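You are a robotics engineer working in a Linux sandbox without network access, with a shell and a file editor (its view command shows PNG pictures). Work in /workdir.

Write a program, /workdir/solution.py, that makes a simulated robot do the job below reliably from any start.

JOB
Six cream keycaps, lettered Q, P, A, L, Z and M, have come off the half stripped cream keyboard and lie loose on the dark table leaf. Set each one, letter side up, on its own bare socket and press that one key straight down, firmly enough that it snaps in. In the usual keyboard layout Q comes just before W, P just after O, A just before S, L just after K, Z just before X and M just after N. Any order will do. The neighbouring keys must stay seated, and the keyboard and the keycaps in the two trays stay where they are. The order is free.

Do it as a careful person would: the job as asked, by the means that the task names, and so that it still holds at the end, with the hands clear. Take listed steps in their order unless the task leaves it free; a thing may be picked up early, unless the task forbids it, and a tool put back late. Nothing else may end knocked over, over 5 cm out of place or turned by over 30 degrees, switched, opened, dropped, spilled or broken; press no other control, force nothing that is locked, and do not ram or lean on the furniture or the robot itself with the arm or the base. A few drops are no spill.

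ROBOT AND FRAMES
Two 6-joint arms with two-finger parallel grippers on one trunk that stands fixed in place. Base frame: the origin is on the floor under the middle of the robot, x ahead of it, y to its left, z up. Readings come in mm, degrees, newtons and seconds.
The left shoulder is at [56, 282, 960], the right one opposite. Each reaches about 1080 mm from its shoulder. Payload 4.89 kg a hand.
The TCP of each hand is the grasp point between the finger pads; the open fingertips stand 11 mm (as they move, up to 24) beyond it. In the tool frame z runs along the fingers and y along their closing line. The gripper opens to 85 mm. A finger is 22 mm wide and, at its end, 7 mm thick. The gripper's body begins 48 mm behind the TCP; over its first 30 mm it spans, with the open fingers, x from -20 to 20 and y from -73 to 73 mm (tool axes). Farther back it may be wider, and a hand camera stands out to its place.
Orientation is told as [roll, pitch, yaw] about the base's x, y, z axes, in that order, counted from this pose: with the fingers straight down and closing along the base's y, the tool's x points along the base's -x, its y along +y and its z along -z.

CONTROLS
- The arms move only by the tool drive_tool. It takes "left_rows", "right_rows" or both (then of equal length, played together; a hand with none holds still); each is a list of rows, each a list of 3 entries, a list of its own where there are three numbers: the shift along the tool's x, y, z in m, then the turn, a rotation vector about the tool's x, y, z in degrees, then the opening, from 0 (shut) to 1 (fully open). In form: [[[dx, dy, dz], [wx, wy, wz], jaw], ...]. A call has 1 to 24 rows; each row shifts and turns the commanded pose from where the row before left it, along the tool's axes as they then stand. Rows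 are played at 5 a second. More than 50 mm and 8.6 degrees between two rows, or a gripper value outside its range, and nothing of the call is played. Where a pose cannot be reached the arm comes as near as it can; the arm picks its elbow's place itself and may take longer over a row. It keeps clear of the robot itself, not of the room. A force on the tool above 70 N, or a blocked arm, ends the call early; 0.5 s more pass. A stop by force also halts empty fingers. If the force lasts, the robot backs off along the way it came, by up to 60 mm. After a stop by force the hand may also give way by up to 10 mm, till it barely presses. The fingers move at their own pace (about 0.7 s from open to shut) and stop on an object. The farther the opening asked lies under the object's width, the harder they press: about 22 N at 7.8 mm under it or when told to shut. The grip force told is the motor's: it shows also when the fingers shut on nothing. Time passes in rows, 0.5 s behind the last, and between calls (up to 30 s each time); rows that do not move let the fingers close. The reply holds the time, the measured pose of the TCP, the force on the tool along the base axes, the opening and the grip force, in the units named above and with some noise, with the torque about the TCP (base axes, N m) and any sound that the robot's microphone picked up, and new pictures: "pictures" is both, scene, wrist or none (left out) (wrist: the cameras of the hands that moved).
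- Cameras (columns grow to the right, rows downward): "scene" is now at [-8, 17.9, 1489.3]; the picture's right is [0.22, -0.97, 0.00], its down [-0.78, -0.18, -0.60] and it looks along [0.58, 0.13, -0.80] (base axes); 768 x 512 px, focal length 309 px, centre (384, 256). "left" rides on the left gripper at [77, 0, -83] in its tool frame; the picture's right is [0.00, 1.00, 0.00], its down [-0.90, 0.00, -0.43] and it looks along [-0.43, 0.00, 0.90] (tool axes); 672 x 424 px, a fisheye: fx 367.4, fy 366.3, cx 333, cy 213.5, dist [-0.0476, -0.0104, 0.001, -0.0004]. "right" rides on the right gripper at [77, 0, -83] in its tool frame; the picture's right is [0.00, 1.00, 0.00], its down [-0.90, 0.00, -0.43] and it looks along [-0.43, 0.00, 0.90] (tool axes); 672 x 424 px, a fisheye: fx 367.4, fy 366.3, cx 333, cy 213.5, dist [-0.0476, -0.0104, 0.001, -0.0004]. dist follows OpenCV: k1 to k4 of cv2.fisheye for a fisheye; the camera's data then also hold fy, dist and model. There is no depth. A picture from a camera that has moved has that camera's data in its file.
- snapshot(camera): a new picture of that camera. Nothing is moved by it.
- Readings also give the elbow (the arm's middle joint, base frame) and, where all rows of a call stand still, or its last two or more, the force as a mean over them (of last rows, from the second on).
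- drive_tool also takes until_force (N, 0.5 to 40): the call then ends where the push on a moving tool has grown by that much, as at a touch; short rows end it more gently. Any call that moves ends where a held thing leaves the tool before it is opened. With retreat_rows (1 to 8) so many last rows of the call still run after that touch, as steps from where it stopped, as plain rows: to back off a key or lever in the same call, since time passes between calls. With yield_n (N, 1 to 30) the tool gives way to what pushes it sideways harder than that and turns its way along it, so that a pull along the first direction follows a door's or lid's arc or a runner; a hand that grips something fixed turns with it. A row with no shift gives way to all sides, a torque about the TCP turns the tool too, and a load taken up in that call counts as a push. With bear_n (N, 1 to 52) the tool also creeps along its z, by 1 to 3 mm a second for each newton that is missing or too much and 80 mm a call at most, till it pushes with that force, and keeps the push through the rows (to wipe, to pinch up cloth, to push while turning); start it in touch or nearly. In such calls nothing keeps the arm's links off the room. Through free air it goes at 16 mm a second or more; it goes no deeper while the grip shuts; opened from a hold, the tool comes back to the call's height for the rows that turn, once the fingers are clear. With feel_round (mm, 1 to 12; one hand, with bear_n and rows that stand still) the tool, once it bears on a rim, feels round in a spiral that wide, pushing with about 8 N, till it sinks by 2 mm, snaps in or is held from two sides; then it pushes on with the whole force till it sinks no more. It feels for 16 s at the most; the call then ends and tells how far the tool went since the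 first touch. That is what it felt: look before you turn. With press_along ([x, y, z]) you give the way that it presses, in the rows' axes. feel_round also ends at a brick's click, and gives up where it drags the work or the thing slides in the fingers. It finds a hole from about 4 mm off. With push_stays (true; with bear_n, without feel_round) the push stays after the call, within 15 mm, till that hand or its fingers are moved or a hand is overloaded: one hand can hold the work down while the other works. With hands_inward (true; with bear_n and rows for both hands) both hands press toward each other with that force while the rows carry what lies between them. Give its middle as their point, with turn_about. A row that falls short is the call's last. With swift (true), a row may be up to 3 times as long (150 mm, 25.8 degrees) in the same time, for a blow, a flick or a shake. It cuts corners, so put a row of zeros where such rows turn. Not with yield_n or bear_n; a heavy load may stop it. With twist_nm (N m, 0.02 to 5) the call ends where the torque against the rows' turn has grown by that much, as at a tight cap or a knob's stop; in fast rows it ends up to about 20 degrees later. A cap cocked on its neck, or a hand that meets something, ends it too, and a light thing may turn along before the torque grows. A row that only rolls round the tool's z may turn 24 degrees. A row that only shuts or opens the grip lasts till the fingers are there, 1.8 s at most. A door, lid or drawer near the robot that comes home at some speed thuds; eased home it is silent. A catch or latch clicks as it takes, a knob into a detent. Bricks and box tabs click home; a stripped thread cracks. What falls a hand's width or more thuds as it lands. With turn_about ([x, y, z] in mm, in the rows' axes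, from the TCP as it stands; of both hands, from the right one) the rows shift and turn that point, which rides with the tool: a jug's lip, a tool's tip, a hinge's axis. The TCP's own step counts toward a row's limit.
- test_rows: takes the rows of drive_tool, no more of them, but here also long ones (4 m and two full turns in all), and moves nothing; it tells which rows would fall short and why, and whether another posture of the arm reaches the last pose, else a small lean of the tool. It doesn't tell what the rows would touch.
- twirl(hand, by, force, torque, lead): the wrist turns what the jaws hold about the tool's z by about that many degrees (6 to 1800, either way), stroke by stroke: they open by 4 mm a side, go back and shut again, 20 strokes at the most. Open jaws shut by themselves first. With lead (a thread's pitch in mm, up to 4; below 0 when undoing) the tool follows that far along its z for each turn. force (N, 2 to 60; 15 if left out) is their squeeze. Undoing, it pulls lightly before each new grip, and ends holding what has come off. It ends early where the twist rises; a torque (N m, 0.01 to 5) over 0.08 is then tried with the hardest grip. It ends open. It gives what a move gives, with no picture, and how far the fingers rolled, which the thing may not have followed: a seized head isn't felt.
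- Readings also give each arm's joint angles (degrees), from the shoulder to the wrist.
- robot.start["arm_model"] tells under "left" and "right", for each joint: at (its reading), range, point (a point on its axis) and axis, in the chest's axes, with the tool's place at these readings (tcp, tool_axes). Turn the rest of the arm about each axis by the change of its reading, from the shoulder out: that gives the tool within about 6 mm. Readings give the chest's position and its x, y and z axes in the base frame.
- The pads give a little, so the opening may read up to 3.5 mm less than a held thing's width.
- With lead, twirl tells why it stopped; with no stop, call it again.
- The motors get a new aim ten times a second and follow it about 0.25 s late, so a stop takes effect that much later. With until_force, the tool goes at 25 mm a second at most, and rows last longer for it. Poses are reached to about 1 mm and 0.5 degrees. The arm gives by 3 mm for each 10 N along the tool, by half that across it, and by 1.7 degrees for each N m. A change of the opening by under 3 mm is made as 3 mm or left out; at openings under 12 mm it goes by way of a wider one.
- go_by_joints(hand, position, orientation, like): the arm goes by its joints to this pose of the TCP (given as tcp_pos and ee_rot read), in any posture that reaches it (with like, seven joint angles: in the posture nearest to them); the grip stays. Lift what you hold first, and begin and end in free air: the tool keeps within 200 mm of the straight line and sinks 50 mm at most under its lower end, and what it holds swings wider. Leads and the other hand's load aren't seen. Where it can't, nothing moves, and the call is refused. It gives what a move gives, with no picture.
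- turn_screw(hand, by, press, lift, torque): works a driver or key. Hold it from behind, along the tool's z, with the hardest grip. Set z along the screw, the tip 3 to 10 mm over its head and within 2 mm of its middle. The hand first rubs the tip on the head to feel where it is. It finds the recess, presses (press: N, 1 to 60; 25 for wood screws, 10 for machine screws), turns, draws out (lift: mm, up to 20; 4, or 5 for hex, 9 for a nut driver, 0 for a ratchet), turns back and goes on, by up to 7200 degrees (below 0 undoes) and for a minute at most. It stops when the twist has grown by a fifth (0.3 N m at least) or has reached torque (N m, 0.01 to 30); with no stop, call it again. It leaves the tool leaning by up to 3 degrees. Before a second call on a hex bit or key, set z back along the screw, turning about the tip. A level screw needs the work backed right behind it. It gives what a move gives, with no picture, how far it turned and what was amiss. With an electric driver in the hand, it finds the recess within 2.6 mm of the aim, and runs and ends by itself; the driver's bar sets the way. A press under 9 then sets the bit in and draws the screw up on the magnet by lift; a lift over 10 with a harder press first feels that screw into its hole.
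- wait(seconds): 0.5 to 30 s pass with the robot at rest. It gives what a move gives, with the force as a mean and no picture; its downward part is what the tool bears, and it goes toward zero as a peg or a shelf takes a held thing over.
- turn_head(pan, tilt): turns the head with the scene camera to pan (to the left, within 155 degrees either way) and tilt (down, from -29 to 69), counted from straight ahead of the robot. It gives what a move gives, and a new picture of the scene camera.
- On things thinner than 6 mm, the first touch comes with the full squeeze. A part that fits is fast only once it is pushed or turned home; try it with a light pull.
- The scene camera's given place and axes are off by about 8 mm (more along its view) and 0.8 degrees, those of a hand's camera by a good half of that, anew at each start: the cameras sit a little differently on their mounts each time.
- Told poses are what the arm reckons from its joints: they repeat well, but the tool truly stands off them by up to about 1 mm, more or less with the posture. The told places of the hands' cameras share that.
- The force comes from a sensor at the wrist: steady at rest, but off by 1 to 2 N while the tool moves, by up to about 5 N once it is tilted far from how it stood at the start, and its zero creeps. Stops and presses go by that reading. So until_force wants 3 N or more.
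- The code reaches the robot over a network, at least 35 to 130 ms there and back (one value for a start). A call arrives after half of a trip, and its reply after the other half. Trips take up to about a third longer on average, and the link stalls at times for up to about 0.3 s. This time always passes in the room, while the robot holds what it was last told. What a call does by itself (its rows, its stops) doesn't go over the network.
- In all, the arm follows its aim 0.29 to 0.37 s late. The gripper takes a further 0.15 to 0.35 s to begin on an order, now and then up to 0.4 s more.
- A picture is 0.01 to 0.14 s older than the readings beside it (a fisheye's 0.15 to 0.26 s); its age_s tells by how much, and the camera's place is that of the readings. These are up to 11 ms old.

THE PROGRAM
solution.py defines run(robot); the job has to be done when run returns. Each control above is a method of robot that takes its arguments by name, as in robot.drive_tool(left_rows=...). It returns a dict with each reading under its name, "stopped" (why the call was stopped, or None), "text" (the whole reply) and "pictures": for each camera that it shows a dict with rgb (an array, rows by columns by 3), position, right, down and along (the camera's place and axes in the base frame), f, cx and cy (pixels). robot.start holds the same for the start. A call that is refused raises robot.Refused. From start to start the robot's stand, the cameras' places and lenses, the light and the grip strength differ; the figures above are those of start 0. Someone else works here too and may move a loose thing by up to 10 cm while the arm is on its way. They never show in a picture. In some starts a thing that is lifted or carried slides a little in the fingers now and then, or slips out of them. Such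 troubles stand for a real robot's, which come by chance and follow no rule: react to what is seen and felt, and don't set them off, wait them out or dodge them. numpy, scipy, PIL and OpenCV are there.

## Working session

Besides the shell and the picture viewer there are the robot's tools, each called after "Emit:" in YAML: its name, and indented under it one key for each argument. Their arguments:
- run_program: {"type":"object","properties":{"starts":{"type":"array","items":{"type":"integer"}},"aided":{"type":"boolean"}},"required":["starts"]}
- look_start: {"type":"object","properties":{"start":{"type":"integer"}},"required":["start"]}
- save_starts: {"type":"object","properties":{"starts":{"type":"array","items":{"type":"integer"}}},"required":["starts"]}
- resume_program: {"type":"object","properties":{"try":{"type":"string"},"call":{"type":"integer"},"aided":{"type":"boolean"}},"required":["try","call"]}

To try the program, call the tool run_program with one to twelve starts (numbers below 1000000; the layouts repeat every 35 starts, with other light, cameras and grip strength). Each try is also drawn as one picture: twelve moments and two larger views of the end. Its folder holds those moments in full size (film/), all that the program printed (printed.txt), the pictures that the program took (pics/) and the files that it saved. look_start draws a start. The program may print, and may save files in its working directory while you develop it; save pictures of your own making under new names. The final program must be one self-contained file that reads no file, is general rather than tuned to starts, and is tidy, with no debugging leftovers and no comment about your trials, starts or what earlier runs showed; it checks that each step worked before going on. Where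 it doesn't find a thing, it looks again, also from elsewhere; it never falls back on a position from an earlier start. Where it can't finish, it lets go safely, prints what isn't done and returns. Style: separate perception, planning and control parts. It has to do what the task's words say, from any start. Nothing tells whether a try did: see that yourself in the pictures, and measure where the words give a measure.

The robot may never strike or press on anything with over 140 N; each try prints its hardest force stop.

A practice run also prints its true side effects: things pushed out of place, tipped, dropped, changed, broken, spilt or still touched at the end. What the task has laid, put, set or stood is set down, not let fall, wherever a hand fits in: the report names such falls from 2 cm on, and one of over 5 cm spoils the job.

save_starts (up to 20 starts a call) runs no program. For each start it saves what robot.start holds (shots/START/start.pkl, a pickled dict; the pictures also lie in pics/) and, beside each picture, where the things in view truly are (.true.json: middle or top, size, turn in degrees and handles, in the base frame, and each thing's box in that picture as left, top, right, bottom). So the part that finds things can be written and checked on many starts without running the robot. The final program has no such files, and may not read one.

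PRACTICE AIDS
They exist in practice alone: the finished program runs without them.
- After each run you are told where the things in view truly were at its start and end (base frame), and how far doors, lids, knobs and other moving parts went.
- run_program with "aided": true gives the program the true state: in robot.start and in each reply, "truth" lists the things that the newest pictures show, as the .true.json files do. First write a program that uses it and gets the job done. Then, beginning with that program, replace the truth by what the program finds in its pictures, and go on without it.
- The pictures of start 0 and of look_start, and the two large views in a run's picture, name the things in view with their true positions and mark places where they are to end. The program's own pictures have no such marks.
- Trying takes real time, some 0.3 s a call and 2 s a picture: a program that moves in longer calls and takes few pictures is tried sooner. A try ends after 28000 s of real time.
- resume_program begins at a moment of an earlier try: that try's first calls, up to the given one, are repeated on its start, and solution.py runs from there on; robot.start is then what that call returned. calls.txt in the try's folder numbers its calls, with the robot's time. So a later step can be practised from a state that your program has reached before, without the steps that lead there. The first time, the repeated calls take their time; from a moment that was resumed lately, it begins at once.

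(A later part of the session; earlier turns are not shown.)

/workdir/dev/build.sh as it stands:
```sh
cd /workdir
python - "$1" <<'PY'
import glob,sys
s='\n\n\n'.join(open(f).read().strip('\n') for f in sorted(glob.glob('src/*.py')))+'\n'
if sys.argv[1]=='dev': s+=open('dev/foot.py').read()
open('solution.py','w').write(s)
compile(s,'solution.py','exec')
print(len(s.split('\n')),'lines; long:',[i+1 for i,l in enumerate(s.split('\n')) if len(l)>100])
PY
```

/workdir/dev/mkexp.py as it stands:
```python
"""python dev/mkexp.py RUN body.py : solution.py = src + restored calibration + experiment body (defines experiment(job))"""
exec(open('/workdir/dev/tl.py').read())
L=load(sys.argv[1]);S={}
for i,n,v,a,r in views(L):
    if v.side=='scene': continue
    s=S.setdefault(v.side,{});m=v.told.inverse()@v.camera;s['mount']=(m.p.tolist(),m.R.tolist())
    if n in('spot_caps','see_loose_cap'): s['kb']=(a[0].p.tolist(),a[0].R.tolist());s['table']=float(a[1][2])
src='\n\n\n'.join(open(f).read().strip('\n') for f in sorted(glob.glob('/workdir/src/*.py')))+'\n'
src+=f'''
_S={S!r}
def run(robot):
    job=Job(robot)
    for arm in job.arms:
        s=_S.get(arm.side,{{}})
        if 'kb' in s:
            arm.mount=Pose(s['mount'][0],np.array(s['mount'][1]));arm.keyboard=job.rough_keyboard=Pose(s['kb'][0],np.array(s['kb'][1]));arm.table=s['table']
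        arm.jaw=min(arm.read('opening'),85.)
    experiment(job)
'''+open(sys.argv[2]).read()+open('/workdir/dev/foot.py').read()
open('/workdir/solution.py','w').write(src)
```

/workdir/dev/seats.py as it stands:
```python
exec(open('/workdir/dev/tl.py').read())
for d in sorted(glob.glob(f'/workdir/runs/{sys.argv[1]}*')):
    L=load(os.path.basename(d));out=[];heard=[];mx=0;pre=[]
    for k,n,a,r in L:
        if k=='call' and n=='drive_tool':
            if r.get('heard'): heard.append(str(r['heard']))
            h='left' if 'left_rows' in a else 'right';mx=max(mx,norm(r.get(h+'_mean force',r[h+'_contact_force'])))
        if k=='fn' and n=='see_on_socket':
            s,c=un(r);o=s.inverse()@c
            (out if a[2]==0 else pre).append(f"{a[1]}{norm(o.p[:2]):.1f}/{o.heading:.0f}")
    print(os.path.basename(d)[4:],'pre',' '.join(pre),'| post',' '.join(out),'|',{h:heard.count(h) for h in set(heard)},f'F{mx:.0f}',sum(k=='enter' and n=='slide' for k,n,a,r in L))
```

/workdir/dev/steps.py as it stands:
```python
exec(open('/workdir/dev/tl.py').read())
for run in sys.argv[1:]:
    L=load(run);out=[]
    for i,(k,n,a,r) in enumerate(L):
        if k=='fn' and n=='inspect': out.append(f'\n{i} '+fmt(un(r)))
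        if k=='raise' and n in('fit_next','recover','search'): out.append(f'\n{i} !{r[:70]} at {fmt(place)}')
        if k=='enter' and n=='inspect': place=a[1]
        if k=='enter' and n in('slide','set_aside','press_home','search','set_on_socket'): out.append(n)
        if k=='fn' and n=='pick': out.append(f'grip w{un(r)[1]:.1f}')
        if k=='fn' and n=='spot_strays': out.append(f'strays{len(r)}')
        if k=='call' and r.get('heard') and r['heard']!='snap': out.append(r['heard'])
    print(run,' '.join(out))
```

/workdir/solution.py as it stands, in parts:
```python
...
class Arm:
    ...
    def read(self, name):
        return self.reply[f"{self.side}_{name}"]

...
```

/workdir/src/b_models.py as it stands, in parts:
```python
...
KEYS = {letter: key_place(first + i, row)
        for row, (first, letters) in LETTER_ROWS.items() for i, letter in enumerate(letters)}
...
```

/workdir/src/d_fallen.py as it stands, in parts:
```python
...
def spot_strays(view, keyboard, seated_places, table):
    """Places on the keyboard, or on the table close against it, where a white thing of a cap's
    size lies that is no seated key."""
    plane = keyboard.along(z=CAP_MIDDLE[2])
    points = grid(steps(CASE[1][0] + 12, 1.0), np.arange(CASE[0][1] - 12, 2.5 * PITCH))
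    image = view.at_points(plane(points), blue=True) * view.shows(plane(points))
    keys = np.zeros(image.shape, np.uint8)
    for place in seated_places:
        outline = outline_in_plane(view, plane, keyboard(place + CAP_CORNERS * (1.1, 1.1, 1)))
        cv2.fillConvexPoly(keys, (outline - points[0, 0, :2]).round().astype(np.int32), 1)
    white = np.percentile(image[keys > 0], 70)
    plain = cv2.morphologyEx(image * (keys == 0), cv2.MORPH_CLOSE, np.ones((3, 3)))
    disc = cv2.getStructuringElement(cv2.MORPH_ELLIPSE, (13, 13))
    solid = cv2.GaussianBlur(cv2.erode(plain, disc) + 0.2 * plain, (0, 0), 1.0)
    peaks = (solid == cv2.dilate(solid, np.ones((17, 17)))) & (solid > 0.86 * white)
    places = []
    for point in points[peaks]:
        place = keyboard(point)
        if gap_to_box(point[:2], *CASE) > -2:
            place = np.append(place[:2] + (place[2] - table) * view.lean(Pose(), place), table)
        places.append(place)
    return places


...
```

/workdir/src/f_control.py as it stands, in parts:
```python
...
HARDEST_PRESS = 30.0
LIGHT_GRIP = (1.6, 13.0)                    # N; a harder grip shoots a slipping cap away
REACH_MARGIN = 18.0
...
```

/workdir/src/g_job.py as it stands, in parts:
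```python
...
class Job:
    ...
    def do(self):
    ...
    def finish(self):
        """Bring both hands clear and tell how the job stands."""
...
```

Emit:
run_program:
  starts: [19,20,21]

```text
start 19: the program ran to its end; ended at 562 s after 278 calls; force stops 0; side effects: none; picture: runs/031_start19/film.png
truly, at the start (base frame, mm): half stripped keyboard middle [843.0, -50.0, 790.0], turned -90.0 degrees; keycap middle [730.0, 180.0, 785.0], turned -90.0 degrees; keycap middle [730.0, -280.0, 785.0], turned -90.0 degrees; keycap middle [790.0, 250.0, 785.0], turned -90.0 degrees; keycap middle [790.0, -380.0, 785.0], turned -90.0 degrees; keycap middle [809.0, 18.0, 805.0], turned -90.0 degrees; keycap middle [850.0, -280.0, 785.0], turned -90.0 degrees; keycap middle [850.0, 180.0, 785.0], turned -90.0 degrees; keycap middle [809.0, -1.0, 805.0], turned -90.0 degrees; keycap middle [827.0, 27.0, 807.0], turned -90.0 degrees; keycap middle [827.0, -87.0, 807.0], turned -90.0 degrees; keycap middle [827.0, 8.0, 807.0], turned -90.0 degrees; keycap middle [809.0, -20.0, 805.0], turned -90.0 degrees; keycap middle [809.0, -58.0, 805.0], turned -90.0 degrees; keycap middle [846.0, 32.0, 808.0], turned -90.0 degrees; keycap middle [846.0, -101.0, 808.0], turned -90.0 degrees
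truly, at the end (base frame, mm): half stripped keyboard middle [843.0, -50.0, 790.0], turned -90.0 degrees; keycap middle [828.0, -106.0, 807.0], turned -90.0 degrees; keycap middle [847.0, -121.0, 808.0], turned -90.0 degrees; keycap middle [809.0, -77.0, 805.0], turned -89.0 degrees; keycap middle [847.0, -102.0, 808.0], turned -90.0 degrees; keycap middle [828.0, -87.0, 807.0], turned -90.0 degrees
Trouble: no cap lies where one was seen.
Trouble: no cap lies where one was seen.
Trouble: Z has slipped from the fingers.
Trouble: no cap lies where one was seen.
Trouble: L has slipped from the fingers.
Trouble: P is not seen on its socket.
All caps are seated.

start 20: the program ran to its end; ended at 512 s after 257 calls; force stops 0; side effects: none; picture: runs/031_start20/film.png
truly, at the start (base frame, mm): half stripped keyboard middle [843.0, 0.0, 790.0], turned -90.0 degrees; keycap middle [730.0, 230.0, 785.0], turned -90.0 degrees; keycap middle [730.0, -230.0, 785.0], turned -90.0 degrees; keycap middle [790.0, 300.0, 785.0], turned -90.0 degrees; keycap middle [850.0, 230.0, 785.0], turned -90.0 degrees; keycap middle [809.0, 68.0, 805.0], turned -90.0 degrees; keycap middle [827.0, 77.0, 807.0], turned -90.0 degrees; keycap middle [809.0, 49.0, 805.0], turned -90.0 degrees; keycap middle [846.0, 82.0, 808.0], turned -90.0 degrees; keycap middle [790.0, -330.0, 785.0], turned -90.0 degrees; keycap middle [809.0, -8.0, 805.0], turned -90.0 degrees; keycap middle [827.0, -37.0, 807.0], turned -90.0 degrees; keycap middle [809.0, 30.0, 805.0], turned -90.0 degrees; keycap middle [809.0, 11.0, 805.0], turned -90.0 degrees; keycap middle [827.0, -18.0, 807.0], turned -90.0 degrees; keycap middle [846.0, -51.0, 808.0], turned -90.0 degrees
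truly, at the end (base frame, mm): half stripped keyboard middle [844.0, 0.0, 790.0], turned -90.0 degrees; keycap middle [810.0, 87.0, 805.0], turned -90.0 degrees; keycap middle [829.0, 96.0, 807.0], turned -90.0 degrees; keycap middle [848.0, 101.0, 808.0], turned -90.0 degrees
Trouble: no cap lies where one was seen.
Trouble: no cap lies where one was seen.
Trouble: L has slipped from the fingers.
Trouble: Z has slipped from the fingers.
All caps are seated.

start 21: the program ran to its end; ended at 551 s after 270 calls; force stops 0; side effects: none; picture: runs/031_start21/film.png
truly, at the start (base frame, mm): half stripped keyboard middle [843.0, 50.0, 790.0], turned -90.0 degrees; keycap middle [730.0, -180.0, 785.0], turned -90.0 degrees; keycap middle [730.0, 280.0, 785.0], turned -90.0 degrees; keycap middle [790.0, -280.0, 785.0], turned -90.0 degrees; keycap middle [850.0, -180.0, 785.0], turned -90.0 degrees; keycap middle [790.0, 350.0, 785.0], turned -90.0 degrees; keycap middle [827.0, 13.0, 807.0], turned -90.0 degrees; keycap middle [846.0, -1.0, 808.0], turned -90.0 degrees; keycap middle [809.0, 42.0, 805.0], turned -90.0 degrees; keycap middle [850.0, 280.0, 785.0], turned -90.0 degrees; keycap middle [827.0, 32.0, 807.0], turned -90.0 degrees; keycap middle [846.0, 18.0, 808.0], turned -90.0 degrees; keycap middle [809.0, 118.0, 805.0], turned -90.0 degrees; keycap middle [809.0, 61.0, 805.0], turned -90.0 degrees; keycap middle [827.0, 51.0, 807.0], turned -90.0 degrees; keycap middle [846.0, 37.0, 808.0], turned -90.0 degrees
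truly, at the end (base frame, mm): half stripped keyboard middle [844.0, 50.0, 790.0], turned -90.0 degrees; keycap middle [773.0, 138.0, 803.0], turned -90.0 degrees; keycap middle [830.0, 146.0, 807.0], turned -90.0 degrees; keycap middle [848.0, 151.0, 808.0], turned -89.0 degrees; keycap middle [810.0, 119.0, 805.0], turned -90.0 degrees; keycap middle [829.0, 127.0, 807.0], turned -90.0 degrees; keycap middle [848.0, 132.0, 808.0], turned -90.0 degrees; keycap middle [810.0, 100.0, 805.0], turned -90.0 degrees; keycap middle [829.0, 108.0, 807.0], turned -90.0 degrees; keycap middle [848.0, 113.0, 808.0], turned -90.0 degrees; keycap middle [810.0, 81.0, 805.0], turned -90.0 degrees; keycap middle [829.0, 89.0, 807.0], turned -90.0 degrees
Trouble: no cap lies where one was seen.
Trouble: no cap lies where one was seen.
Trouble: L has slipped from the fingers.
Trouble: Z has slipped from the fingers.
Trouble: no cap lies where one was seen.
Trouble: the fingers have no room at a cap.
Trouble: the fingers have no room at a cap.
Not seated: Z.
```

```bash
cd /workdir && python dev/seats.py 031; python dev/steps.py 031_start19 031_start20 031_start21 | cut -c1-120 | grep -v "set_on_socket press_home *$"
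```

```text
start19 pre Q4.5/-1 Q0.9/0 Z0.1/-0 A0.3/1 L0.4/-1 M0.3/-10 M0.3/-0 P0.1/0 | post Q0.2/0 Z0.2/0 A0.0/-1 L0.1/-1 M0.2/1 P0.2/1 | {'snap': 6} F12 2
start20 pre Q1.4/16 Q0.3/-13 Q0.4/0 A2.7/-0 A0.5/0 L0.4/-1 P2.8/1 P0.2/-0 M2.4/-12 M0.5/4 Z0.5/1 | post Q0.2/1 A0.2/1 L0.2/0 P0.1/-0 M0.1/4 Z0.2/1 | {'snap': 6} F11 5
start21 pre Q3.0/-0 Q0.4/1 A3.0/1 A2.7/0 A0.9/0 L0.2/-0 P2.6/-0 P0.3/0 M2.4/-12 M0.2/2 | post Q0.1/1 A0.1/0 L0.1/-0 P0.1/1 M0.2/2 | {'snap': 5} F11 5
031_start19 search 
46 Q[730.1 179.7 779.9 h-92.0 t0.0]s0.91 grip w15.0 set_on_socket slide press_home 
124 !no cap lies where one was seen at [761.  298.2 779.5] strays1 
183 !no cap lies where one was seen at [ 808.9 -144.5  800. ] strays0 
205 Z[729.2 -279.7 779.8 h-92.1 t0.0]s0.87 grip w15.0 set_on_socket 
231 !Z has slipped from the fingers at [ 729.2 -281.4  779.8] strays1 
380 !no cap lies where one was seen at [820.9 228.4 779.5] strays0 
402 L[849.9 179.8 780.1 h-92.4 t0.0]s0.94 grip w15.0 set_aside 
432 L[726.4 -5.1 779.8 h-90.8 t0.0]s0.77 grip w15.0 set_on_socket 
457 !L has slipped from the fingers at [727.1  -5.5 780. ] strays0 
480 L[757.3 -105.8 779.7 h-92.3 t0.0]s0.88 grip w15.0 set_aside 
567 P[789.6 -379.8 779.8 h-90.7 t0.0]s0.77 grip w15.0 set_on_socket 
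613 !P is not seen on its socket at [ 790.1 -381.8  779.8] strays0 
636 M[849.9 -279.5 779.8 h-92.0 t0.0]s0.87 grip w15.0 set_on_socket slide press_home search strays0 strays1 
740 P[850.4 -124.5 804.0 h-98.4 t18.9]s0.85 grip w15.3 set_aside 
031_start20 search 
46 Q[730.3 229.9 779.6 h-90.6 t0.0]s0.73 grip w15.0 set_on_socket slide slide press_home 
138 !no cap lies where one was seen at [760.1 348.5 779.1] strays0 
160 A[790.2 299.9 779.7 h-90.5 t0.0]s0.86 grip w15.0 set_on_socket slide press_home 
237 !no cap lies where one was seen at [821.  278.7 779.1] strays0 
259 L[850.2 229.6 779.6 h-90.9 t0.0]s0.77 grip w15.0 set_on_socket 
285 !L has slipped from the fingers at [850.8 228.6 779.6] strays0 
404 Z[729.5 -229.9 779.9 h-92.1 t0.0]s0.78 grip w15.0 set_on_socket 
430 !Z has slipped from the fingers at [ 729.7 -231.4  780.1] strays0 
453 P[789.1 -330.0 779.9 h-91.9 t0.0]s0.73 grip w15.0 set_on_socket slide press_home 
528 M[849.5 -230.3 779.9 h-91.8 t0.0]s0.82 grip w15.0 set_on_socket slide press_home 
606 None[729.0 101.7 787.5 h17.2 t103.4]s0.78 grip w18.0 set_aside 
635 Z[728.4 108.6 779.7 h94.4 t0.0]s0.83 grip w15.0 set_aside 
031_start21 search 
46 Q[730.0 279.3 780.2 h-90.4 t0.0]s0.80 grip w15.0 set_on_socket slide press_home 
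125 !no cap lies where one was seen at [760.2 398.1 779.2] strays0 
147 A[790.3 349.7 780.1 h-90.1 t0.0]s0.82 grip w15.0 set_on_socket slide slide press_home 
238 !no cap lies where one was seen at [821.2 328.3 779.2] strays0 
260 L[850.3 279.6 780.1 h-90.1 t0.0]s0.80 grip w15.0 set_on_socket 
286 !L has slipped from the fingers at [850.7 278.5 780.1] strays0 
309 L[753.7 -9.0 780.1 h-91.8 t0.0]s0.81 grip w15.0 set_on_socket press_home search 
403 Z[729.4 -178.8 779.4 h-91.7 t0.0]s0.82 grip w15.0 set_aside 
435 Z[726.2 6.5 780.1 h-92.0 t0.0]s0.82 grip w15.0 set_on_socket 
462 !Z has slipped from the fingers at [726.7   7.  779.4] strays1 
491 !no cap lies where one was seen at [779.9 139.7 780.1] strays1 
514 P[789.6 -279.3 779.4 h-90.5 t0.0]s0.82 grip w15.0 set_on_socket slide press_home 
589 M[849.1 -178.8 779.5 h-90.3 t0.0]s0.77 grip w15.0 set_on_socket slide press_home 
667 Z[781.8 137.6 787.4 h-92.1 t20.6]s0.49 
673 !the fingers have no room at a cap at [778.8 139.6 780.1] strays1 
700 Z[781.6 136.8 787.1 h-91.4 t19.4]s0.38 
706 !the fingers have no room at a cap at [779.9 139.7 780.1] strays1 search strays1 strays1 search strays1 strays1
```

```bash
cd /workdir && sed -i 's/if gap_to_box(point\[:2\], \*CASE) > -2:/if gap_to_box(point[:2], *CASE) > 3:/' src/d_fallen.py && grep -n "CASE) > 3" src/d_fallen.py; python dev/tl.py 031_start21 660 667 | cut -c1-110; python dev/tl.py 031_start21 640 660 | grep " c" | tail -2 | cut -c1-110; tail -n +1 runs/031_start21/calls.txt | sed -n '196,200p' | cut -c1-100
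cat > dev/x_go.py <<'E'
def experiment(job):
    job.seated=set(KEYS)-{'Z'}
    job.arm=job.arms[1]
    job.do();job.finish()
E
python dev/mkexp.py 031_start21 dev/x_go.py
```

```text
31:        if gap_to_box(point[:2], *CASE) > 3:
660    c211 l [789.2, 139.2, 858.3] [0.0, 0.1, 0.1] F [ 0.8 -0.8 -0.5] o 45.2   P
661   = see_loose_cap None
662    c212 l [782.9, 148.3, 858.4] [0.1, 0.1, 69.7] F [ 0.8 -0.4 -0.5] o 45.2   P
663   = see_loose_cap None
664    c213 l [782.8, 130.2, 858.1] [0.0, 0.1, -70.3] F [ 0.2 -0.  -0.5] o 45.2   P
665   = see_loose_cap None
666   = see_fallen_cap Z[781.8 137.6 787.4 h-92.1 t20.6]s0.49
667   = inspect Z[781.8 137.6 787.4 h-92.1 t20.6]s0.49
658    c210 r [599.8, -399.3, 1030.5] [-0.1, 0.1, 0.0] F [ 0.   0.4 -0.3] o 20.9   
660    c211 l [789.2, 139.2, 858.3] [0.0, 0.1, 0.1] F [ 0.8 -0.8 -0.5] o 45.2   P
196 391.7 s drive_tool
197 393.0 s drive_tool
198 394.3 s drive_tool
199 395.9 s drive_tool
200 398.1 s drive_tool
```

Emit:
resume_program:
  try: "031_start21"
  call: 210

```text
start 21: the program ran to its end; ended at 474 s after 30 calls; force stops 0; side effects: none; picture: runs/032_start21/film.png
truly, at the start (base frame, mm): half stripped keyboard middle [843.0, 50.0, 790.0], turned -90.0 degrees; keycap middle [730.0, -180.0, 785.0], turned -90.0 degrees; keycap middle [730.0, 280.0, 785.0], turned -90.0 degrees; keycap middle [790.0, -280.0, 785.0], turned -90.0 degrees; keycap middle [850.0, -180.0, 785.0], turned -90.0 degrees; keycap middle [790.0, 350.0, 785.0], turned -90.0 degrees; keycap middle [827.0, 13.0, 807.0], turned -90.0 degrees; keycap middle [846.0, -1.0, 808.0], turned -90.0 degrees; keycap middle [809.0, 42.0, 805.0], turned -90.0 degrees; keycap middle [850.0, 280.0, 785.0], turned -90.0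 degrees; keycap middle [827.0, 32.0, 807.0], turned -90.0 degrees; keycap middle [846.0, 18.0, 808.0], turned -90.0 degrees; keycap middle [809.0, 118.0, 805.0], turned -90.0 degrees; keycap middle [809.0, 61.0, 805.0], turned -90.0 degrees; keycap middle [827.0, 51.0, 807.0], turned -90.0 degrees; keycap middle [846.0, 37.0, 808.0], turned -90.0 degrees
truly, at the end (base frame, mm): half stripped keyboard middle [844.0, 50.0, 790.0], turned -90.0 degrees; keycap middle [810.0, 137.0, 805.0], turned -90.0 degrees; keycap middle [829.0, 146.0, 807.0], turned -90.0 degrees; keycap middle [848.0, 151.0, 808.0], turned -89.0 degrees; keycap middle [810.0, 118.0, 805.0], turned -90.0 degrees; keycap middle [829.0, 127.0, 807.0], turned -90.0 degrees; keycap middle [848.0, 132.0, 808.0], turned -90.0 degrees; keycap middle [810.0, 99.0, 805.0], turned -90.0 degrees; keycap middle [829.0, 108.0, 807.0], turned -90.0 degrees; keycap middle [848.0, 113.0, 808.0], turned -90.0 degrees; keycap middle [810.0, 80.0, 805.0], turned -90.0 degrees; keycap middle [829.0, 89.0, 807.0], turned -90.0 degrees
All caps are seated.
```

```bash
cd /workdir && bash dev/build.sh final && python - <<'E'
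import ast,re,collections
s=open('solution.py').read();t=ast.parse(s)
names=[]
for n in ast.walk(t):
    if isinstance(n,(ast.FunctionDef,ast.ClassDef)): names.append(n.name)
for n in t.body:
    if isinstance(n,ast.Assign):
        for x in ast.walk(n.targets[0]):
            if isinstance(x,ast.Name): names.append(x.id)
    if isinstance(n,(ast.Import,ast.ImportFrom)): names+= [a.asname or a.name for a in n.names]
print('unused:',[n for n in names if len(re.findall(r'\b'+n+r'\b',s))<2 and not n.startswith('__')])
for f in ast.walk(t):
    if isinstance(f,ast.FunctionDef):
        st={x.id for x in ast.walk(f) if isinstance(x,ast.Name) and isinstance(x.ctx,ast.Store)}|{a.arg for a in f.args.args}
        ld={x.id for x in ast.walk(f) if isinstance(x,ast.Name) and isinstance(x.ctx,ast.Load)}
        u=st-ld-{'_','self'}
        if u: print(f.name,u)
print(re.findall(r'.*(?:open\(|pickle|truth|start \d|trial|debug|TODO).*',s))
E
cat src/d_caps.py
```

```text
1509 lines; long: []
unused: []
[]
# ---------------------------------------------------------------------------------------------
# Perception: the keycaps
# ---------------------------------------------------------------------------------------------

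LETTER_STEP = 0.2
LEGIBLE = 0.75                  # the least match with a letter's template that counts as read
RECOGNIZABLE = 0.68             # the same for a letter that is known beforehand
ON_TABLE = np.array([3.0, 3.0, 0.2, 0.1, 0.1, 10.0])        # slack of a cap's pose: mm, degrees
IN_FINGERS = np.array([0.5, 3.0, 0.05, 5.0, 0.3, 1.0])
ON_SOCKET = np.array([2.0, 2.0, 0.1, 1.0, 1.0, 8.0])


@dataclass
class Cap:
    """A keycap as seen: where it is, its letter if read, and the share of its edges that fit."""
    pose: Pose
    letter: str = None
    support: float = 0.0


@lru_cache(maxsize=None)
def letter_template(letter):
    points = grid(steps(3.2, LETTER_STEP), steps(3.2, LETTER_STEP))[..., :2] + LETTER_MIDDLE[:2]
    distance = np.full(points.shape[:2], np.inf)
    for stroke in map(np.array, LETTER_STROKES[letter]):
        for begin, run in zip(stroke, np.diff(stroke, axis=0)):
            share = np.clip((points - begin) @ run / (run @ run), 0, 1)[..., None]
            distance = np.minimum(distance, np.linalg.norm(points - begin - share * run, axis=-1))
    return np.exp(-2 * distance ** 2).astype(np.float32)


def ink(image, step):
    """How dark the image's thin strokes are against their ground, in light or shadow."""
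    size = 2 * int(1.4 / step) + 1
    disc = cv2.getStructuringElement(cv2.MORPH_ELLIPSE, (size, size))
    image = cv2.GaussianBlur(image, (0, 0), 0.15 / step)
    return 1 - image / np.maximum(cv2.morphologyEx(image, cv2.MORPH_CLOSE, disc), 20)


def match_letter(view, pose, letter, reach):
    """How well the letter shows on a cap near this pose, and the cap's shift that fits best."""
    span = steps(3.2 + reach, LETTER_STEP)
    image = view.at_points(pose(grid(span, span) + LETTER_MIDDLE))
    score, shift = best_match(ink(image, LETTER_STEP), letter_template(letter))
    return score, np.append(shift * LETTER_STEP, 0.0)


def read_letter(view, pose):
    """(score, letter, pose) of the best reading of a cap that may be turned by quarters."""
    turned = [pose @ Pose(R=turn(z=angle)) for angle in (0, 90, 180, 270)]
    return max(((match_letter(view, each, letter, 1.4)[0], letter, each)
                for each in turned for letter in LOOSE), key=lambda reading: reading[0])


def visible_faces(view, pose):
    """The cap's faces that face the camera, as tuples of corner numbers."""
    sights = pose.inverse()(view.camera.p) - CAP_CORNERS
    return [face for face, normal in zip(CAP_FACES, CAP_NORMALS)
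            if normal @ sights[face[0]] > 0.08 * norm(sights[face[0]])]


def visible_edges(view, pose):
    return sorted({tuple(sorted(pair)) for face in visible_faces(view, pose)
                   for pair in zip(face, face[1:] + face[:1])})


def find_edges(view, pose, reach):
    """For pieces of the cap's edges: (point on the cap, pixel found, normal, weight)."""
    offsets = steps(reach + 1, 0.25)
    nearness = np.exp(-0.5 * (offsets[3:-3] / reach) ** 2)
    found = []
    for first, second in visible_edges(view, pose):
        for begin in (0.15, 0.5):
            shares = np.linspace(begin, begin + 0.35, 9)[:, None]
            points = CAP_CORNERS[first] * (1 - shares) + CAP_CORNERS[second] * shares
            pixels = view.project(pose(points))
            run = pixels[-1] - pixels[0]
            if norm(run) < 2.5 or not view.shows(pose(points)).all():
                continue
            normal = np.array([-run[1], run[0]]) / norm(run)
            profile = view.at_pixels(pixels[:, None] + offsets[:, None] * normal).mean(axis=0)
            slope = np.abs(profile[6:] - profile[:-6])
            peaks = np.append(np.insert((slope[1:-1] >= slope[:-2]) & (slope[1:-1] > slope[2:]),
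                                        0, False), False)
            index = np.argmax(np.sqrt(slope) * nearness * peaks)
            offset = offsets[3] + 0.25 * refined_peak(slope, index)
            weight = min(slope[index] / 20, 1.0) * peaks[index]
            found.append((points[4], pixels[4] + offset * normal, normal, weight))
    return found


def find_letters(views, pose, letter, reach):
    """(view, pixel of the letter's middle) for each view in which the letter is legible."""
    matches = [(view, *match_letter(view, pose, letter, reach)) for view in views]
    return [(view, view.project(pose(LETTER_MIDDLE + shift)))
            for view, score, shift in matches if score > LEGIBLE]


def fit_cap(views, guess, slack, letter=None, reaches=(4, 2.5, 2)):
    """The cap that best fits its edges and its letter in these views. `slack` tells, for the six
    numbers of a change of the guess, how far each may be off."""
    pose, support, marks = guess, 0.0, []
    for reach in reaches:
        found = [(view, find_edges(view, pose, reach)) for view in views]
        found = [(view, *map(np.array, zip(*edges))) for view, edges in found if len(edges) >= 4]
        if not found:
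            return Cap(guess)
        weights = np.concatenate([each[-1] for each in found])
        marks = find_letters(views, pose, letter, 0.4 * reach) if letter else []

        def misses(moved):
            return np.concatenate([np.sum((view.project(moved(points)) - pixels) * normals, axis=1)
                                   for view, points, pixels, normals, _ in found])

        def errors(change):
            moved = guess.changed(change * slack)
            off_marks = [3 * (view.project(moved(LETTER_MIDDLE)) - mark) for view, mark in marks]
            return np.concatenate([weights * misses(moved), *off_marks, 0.4 * change])

        fit = least_squares(errors, np.zeros(6), loss="soft_l1", f_scale=0.5)
        pose = guess.changed(fit.x * slack)
        support = float(np.mean(weights * (np.abs(misses(pose)) < 1.0)))
    return Cap(pose, letter if marks else None, support)


def outline_in_plane(view, plane, corners):
    """The outline of a body with these corners as the camera sees it against a plane."""
    seen = [corner[:2] + corner[2] * view.lean(plane, corner)
            for corner in plane.inverse()(corners)]
    return cv2.convexHull(np.float32(seen))[:, 0]


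def keyboard_cover(view, keyboard, plane, points):
    """Which of a grid of points in a plane the keyboard covers in this view."""
    (left, front), (right, back) = CASE
    corners = keyboard(box((left - 1, right + 1), (front - 1, back + 1),
                           (CASE_TOP + 1, -KEYBOARD_HEIGHT)))
    corners[:, 2] = np.maximum(corners[:, 2], plane.p[2])
    step = points[0, 1, 0] - points[0, 0, 0]
    outline = (outline_in_plane(view, plane, corners) - points[0, 0, :2]) / step
    cover = np.zeros(points.shape[:2], np.uint8)
    return cv2.fillConvexPoly(cover, outline.round().astype(np.int32), 1) > 0


def bright_on_table(view, keyboard, middle, half, step):
    """The table around a point, seen from above: its points, their brightness (0 where hidden)
    and how much brighter than its surroundings each is."""
    plane, points = Pose(middle), grid(steps(half, step), steps(half, step))
    image = cv2.GaussianBlur(view.at_points(plane(points)), (0, 0), 0.7)
    known = view.shows(plane(points)) & ~keyboard_cover(view, keyboard, plane, points)
    window = np.ones((2 * int(18 / step) + 1,) * 2)
    ground = cv2.dilate(cv2.erode(np.where(known, image, np.float32(255)), window), window)
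    return plane(points), image * known, (image - ground) * known


def spot_caps(view, keyboard, around, half=210):
    """Places on the dark table, near a point on it, where a bright thing of a cap's size lies."""
    points, image, bright = bright_on_table(view, keyboard, around, half, 1.0)
    strength = cv2.GaussianBlur(bright, (0, 0), 6)
    peaks = (strength == cv2.dilate(strength, np.ones((21, 21)))) & (strength > 45)
    places = []
    for point in points[peaks]:
        distance = np.linalg.norm(points - point, axis=-1)
        ring = image[(distance > 18) & (distance < 26) & (image > 0)]
        shade = np.percentile(image[distance < 7], 70)
        area = np.sum(bright[distance < 18] > 0.4 * bright[distance < 7].max())
        if (np.abs(point - around).max() < half - 20 and area > 200 and len(ring) > 350
                and np.percentile(ring, 70) < 0.65 * shade):
            places.append(point - np.append(CAP_HEIGHT / 2 * view.lean(Pose(), point), 0))
    return places


def outline_template(view, pose, step):
    """The cap's outline on the table as this view shows it, around the pose's origin."""
    corners = pose(CAP_CORNERS) - pose.p
    outline = corners[:, :2] + corners[:, 2:] * view.lean(Pose(), pose.p)
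    size = len(steps(22, step))
    outline = ((outline / step + size // 2) * 16).round().astype(np.int32)
    template = np.zeros((size, size), np.float32)
    return cv2.fillConvexPoly(template, cv2.convexHull(outline), 1, shift=4)


def see_loose_cap(view, keyboard, place, reach=14):
    """The upright cap on the table near a place, with its letter if that can be read, or None."""
    step = 0.5
    _, _, bright = bright_on_table(view, keyboard, place, 22 + reach, step)
    if bright.max() < 50:
        return None
    shape = np.clip(bright / (0.45 * bright.max()), 0, 1)
    matches = []
    for angle in range(0, 90, 6):
        pose = Pose(place, turn(z=angle))
        score, shift = best_match(shape, outline_template(view, pose, step))
        matches.append((score, pose.plus(np.append(shift * step, 0))))
    score, pose = max(matches, key=lambda match: match[0])
    if score < 0.6:
        return None
    cap = fit_cap([view], pose, ON_TABLE)
    score, letter, pose = read_letter(view, cap.pose)
    if score > LEGIBLE:
        cap = fit_cap([view], pose, ON_TABLE, letter)
    return cap if cap.letter or cap.support > 0.5 else None


def see_known_cap(view, guess, letter, slack, reach=5.0):
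    """The cap with this letter near a guess, or None."""
    turned = [guess @ Pose(R=turn(z=angle)) for angle in steps(2 * slack[5], 8)]
    score, shift, pose = max(((*match_letter(view, each, letter, reach), each) for each in turned),
                             key=lambda match: match[0])
    if score < RECOGNIZABLE:
        return None
    return fit_cap([view], pose.along(*shift), slack, letter, (2.5, 2, 2))
```

```bash
cd /workdir && sed -i 's/# N; a harder grip shoots a slipping cap away/# N: the least and the most force of a light pinch/' src/f_control.py && bash dev/build.sh final && grep -n "#" solution.py | grep -v -e "-----" | cut -c1-130 && tail -5 solution.py && cp solution.py dev/solution_v33_final.py
```

```text
1509 lines; long: []
17:# Geometry
158:# Models of the keyboard, the keycaps and the hand
160:# Keyboard and cap frames: x to the typist's right, y away from the typist, z up. The keyboard's
161:# origin lies amid its sockets, level with their rims; a cap's lies in the middle of its foot.
185:KEYBOARD_HEIGHT = 21.6          # of its origin over the table
196:CAP_PROUD = 1.2                 # a cap that only rests on its socket stands this much higher
197:TIPPED = 50.0                   # from this tilt on a cap no longer falls back on its foot
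232:# Perception: the keyboard and the hand cameras' mounts
388:# Perception: the keycaps
392:LEGIBLE = 0.75                  # the least match with a letter's template that counts as read
393:RECOGNIZABLE = 0.68             # the same for a letter that is known beforehand
394:ON_TABLE = np.array([3.0, 3.0, 0.2, 0.1, 0.1, 10.0])        # slack of a cap's pose: mm, degrees
602:# Perception: caps that have fallen on the keyboard or tipped over
692:# Planning
695:TOOL_IN_CAP = np.array([[0.0, -1, 0], [-1, 0, 0], [0, 0, -1]])      # camera on the typist's side
700:GRIP_DEPTH = 4.2                # of the fingertips under the cap's top
701:TIP_CLEARANCE = 0.8             # of the fingertips over the seated keys when a cap is let go
702:TRAVEL_HEIGHT = 54.0            # of the empty fingertips over the table
704:BERTH = 32.0                    # how far from the keyboard a cap is carried round it
705:ROLL = (25.0, -47.0)            # the hand's lean before and after it rolls a tipped cap over
814:        heading += 180          # with the camera where its top points, one roll rights the cap
955:# Control
959:GIVE_ALONG, GIVE_ACROSS = 0.43, 0.15        # mm that the tool gives for each newton
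961:LIGHT_GRIP = (1.6, 13.0)                    # N: the least and the most force of a light pinch
1131:# The job
1135:MOST_FAILURES = 3               # with a cap at one place
1136:MOST_SEARCHES = 2               # in a row that find nothing
1179:    # Getting ready
1245:    # Finding the caps
1319:    # Fitting a cap
1473:    # Troubles and the end

def run(robot):
    job = Job(robot)
    job.do()
    job.finish()
```

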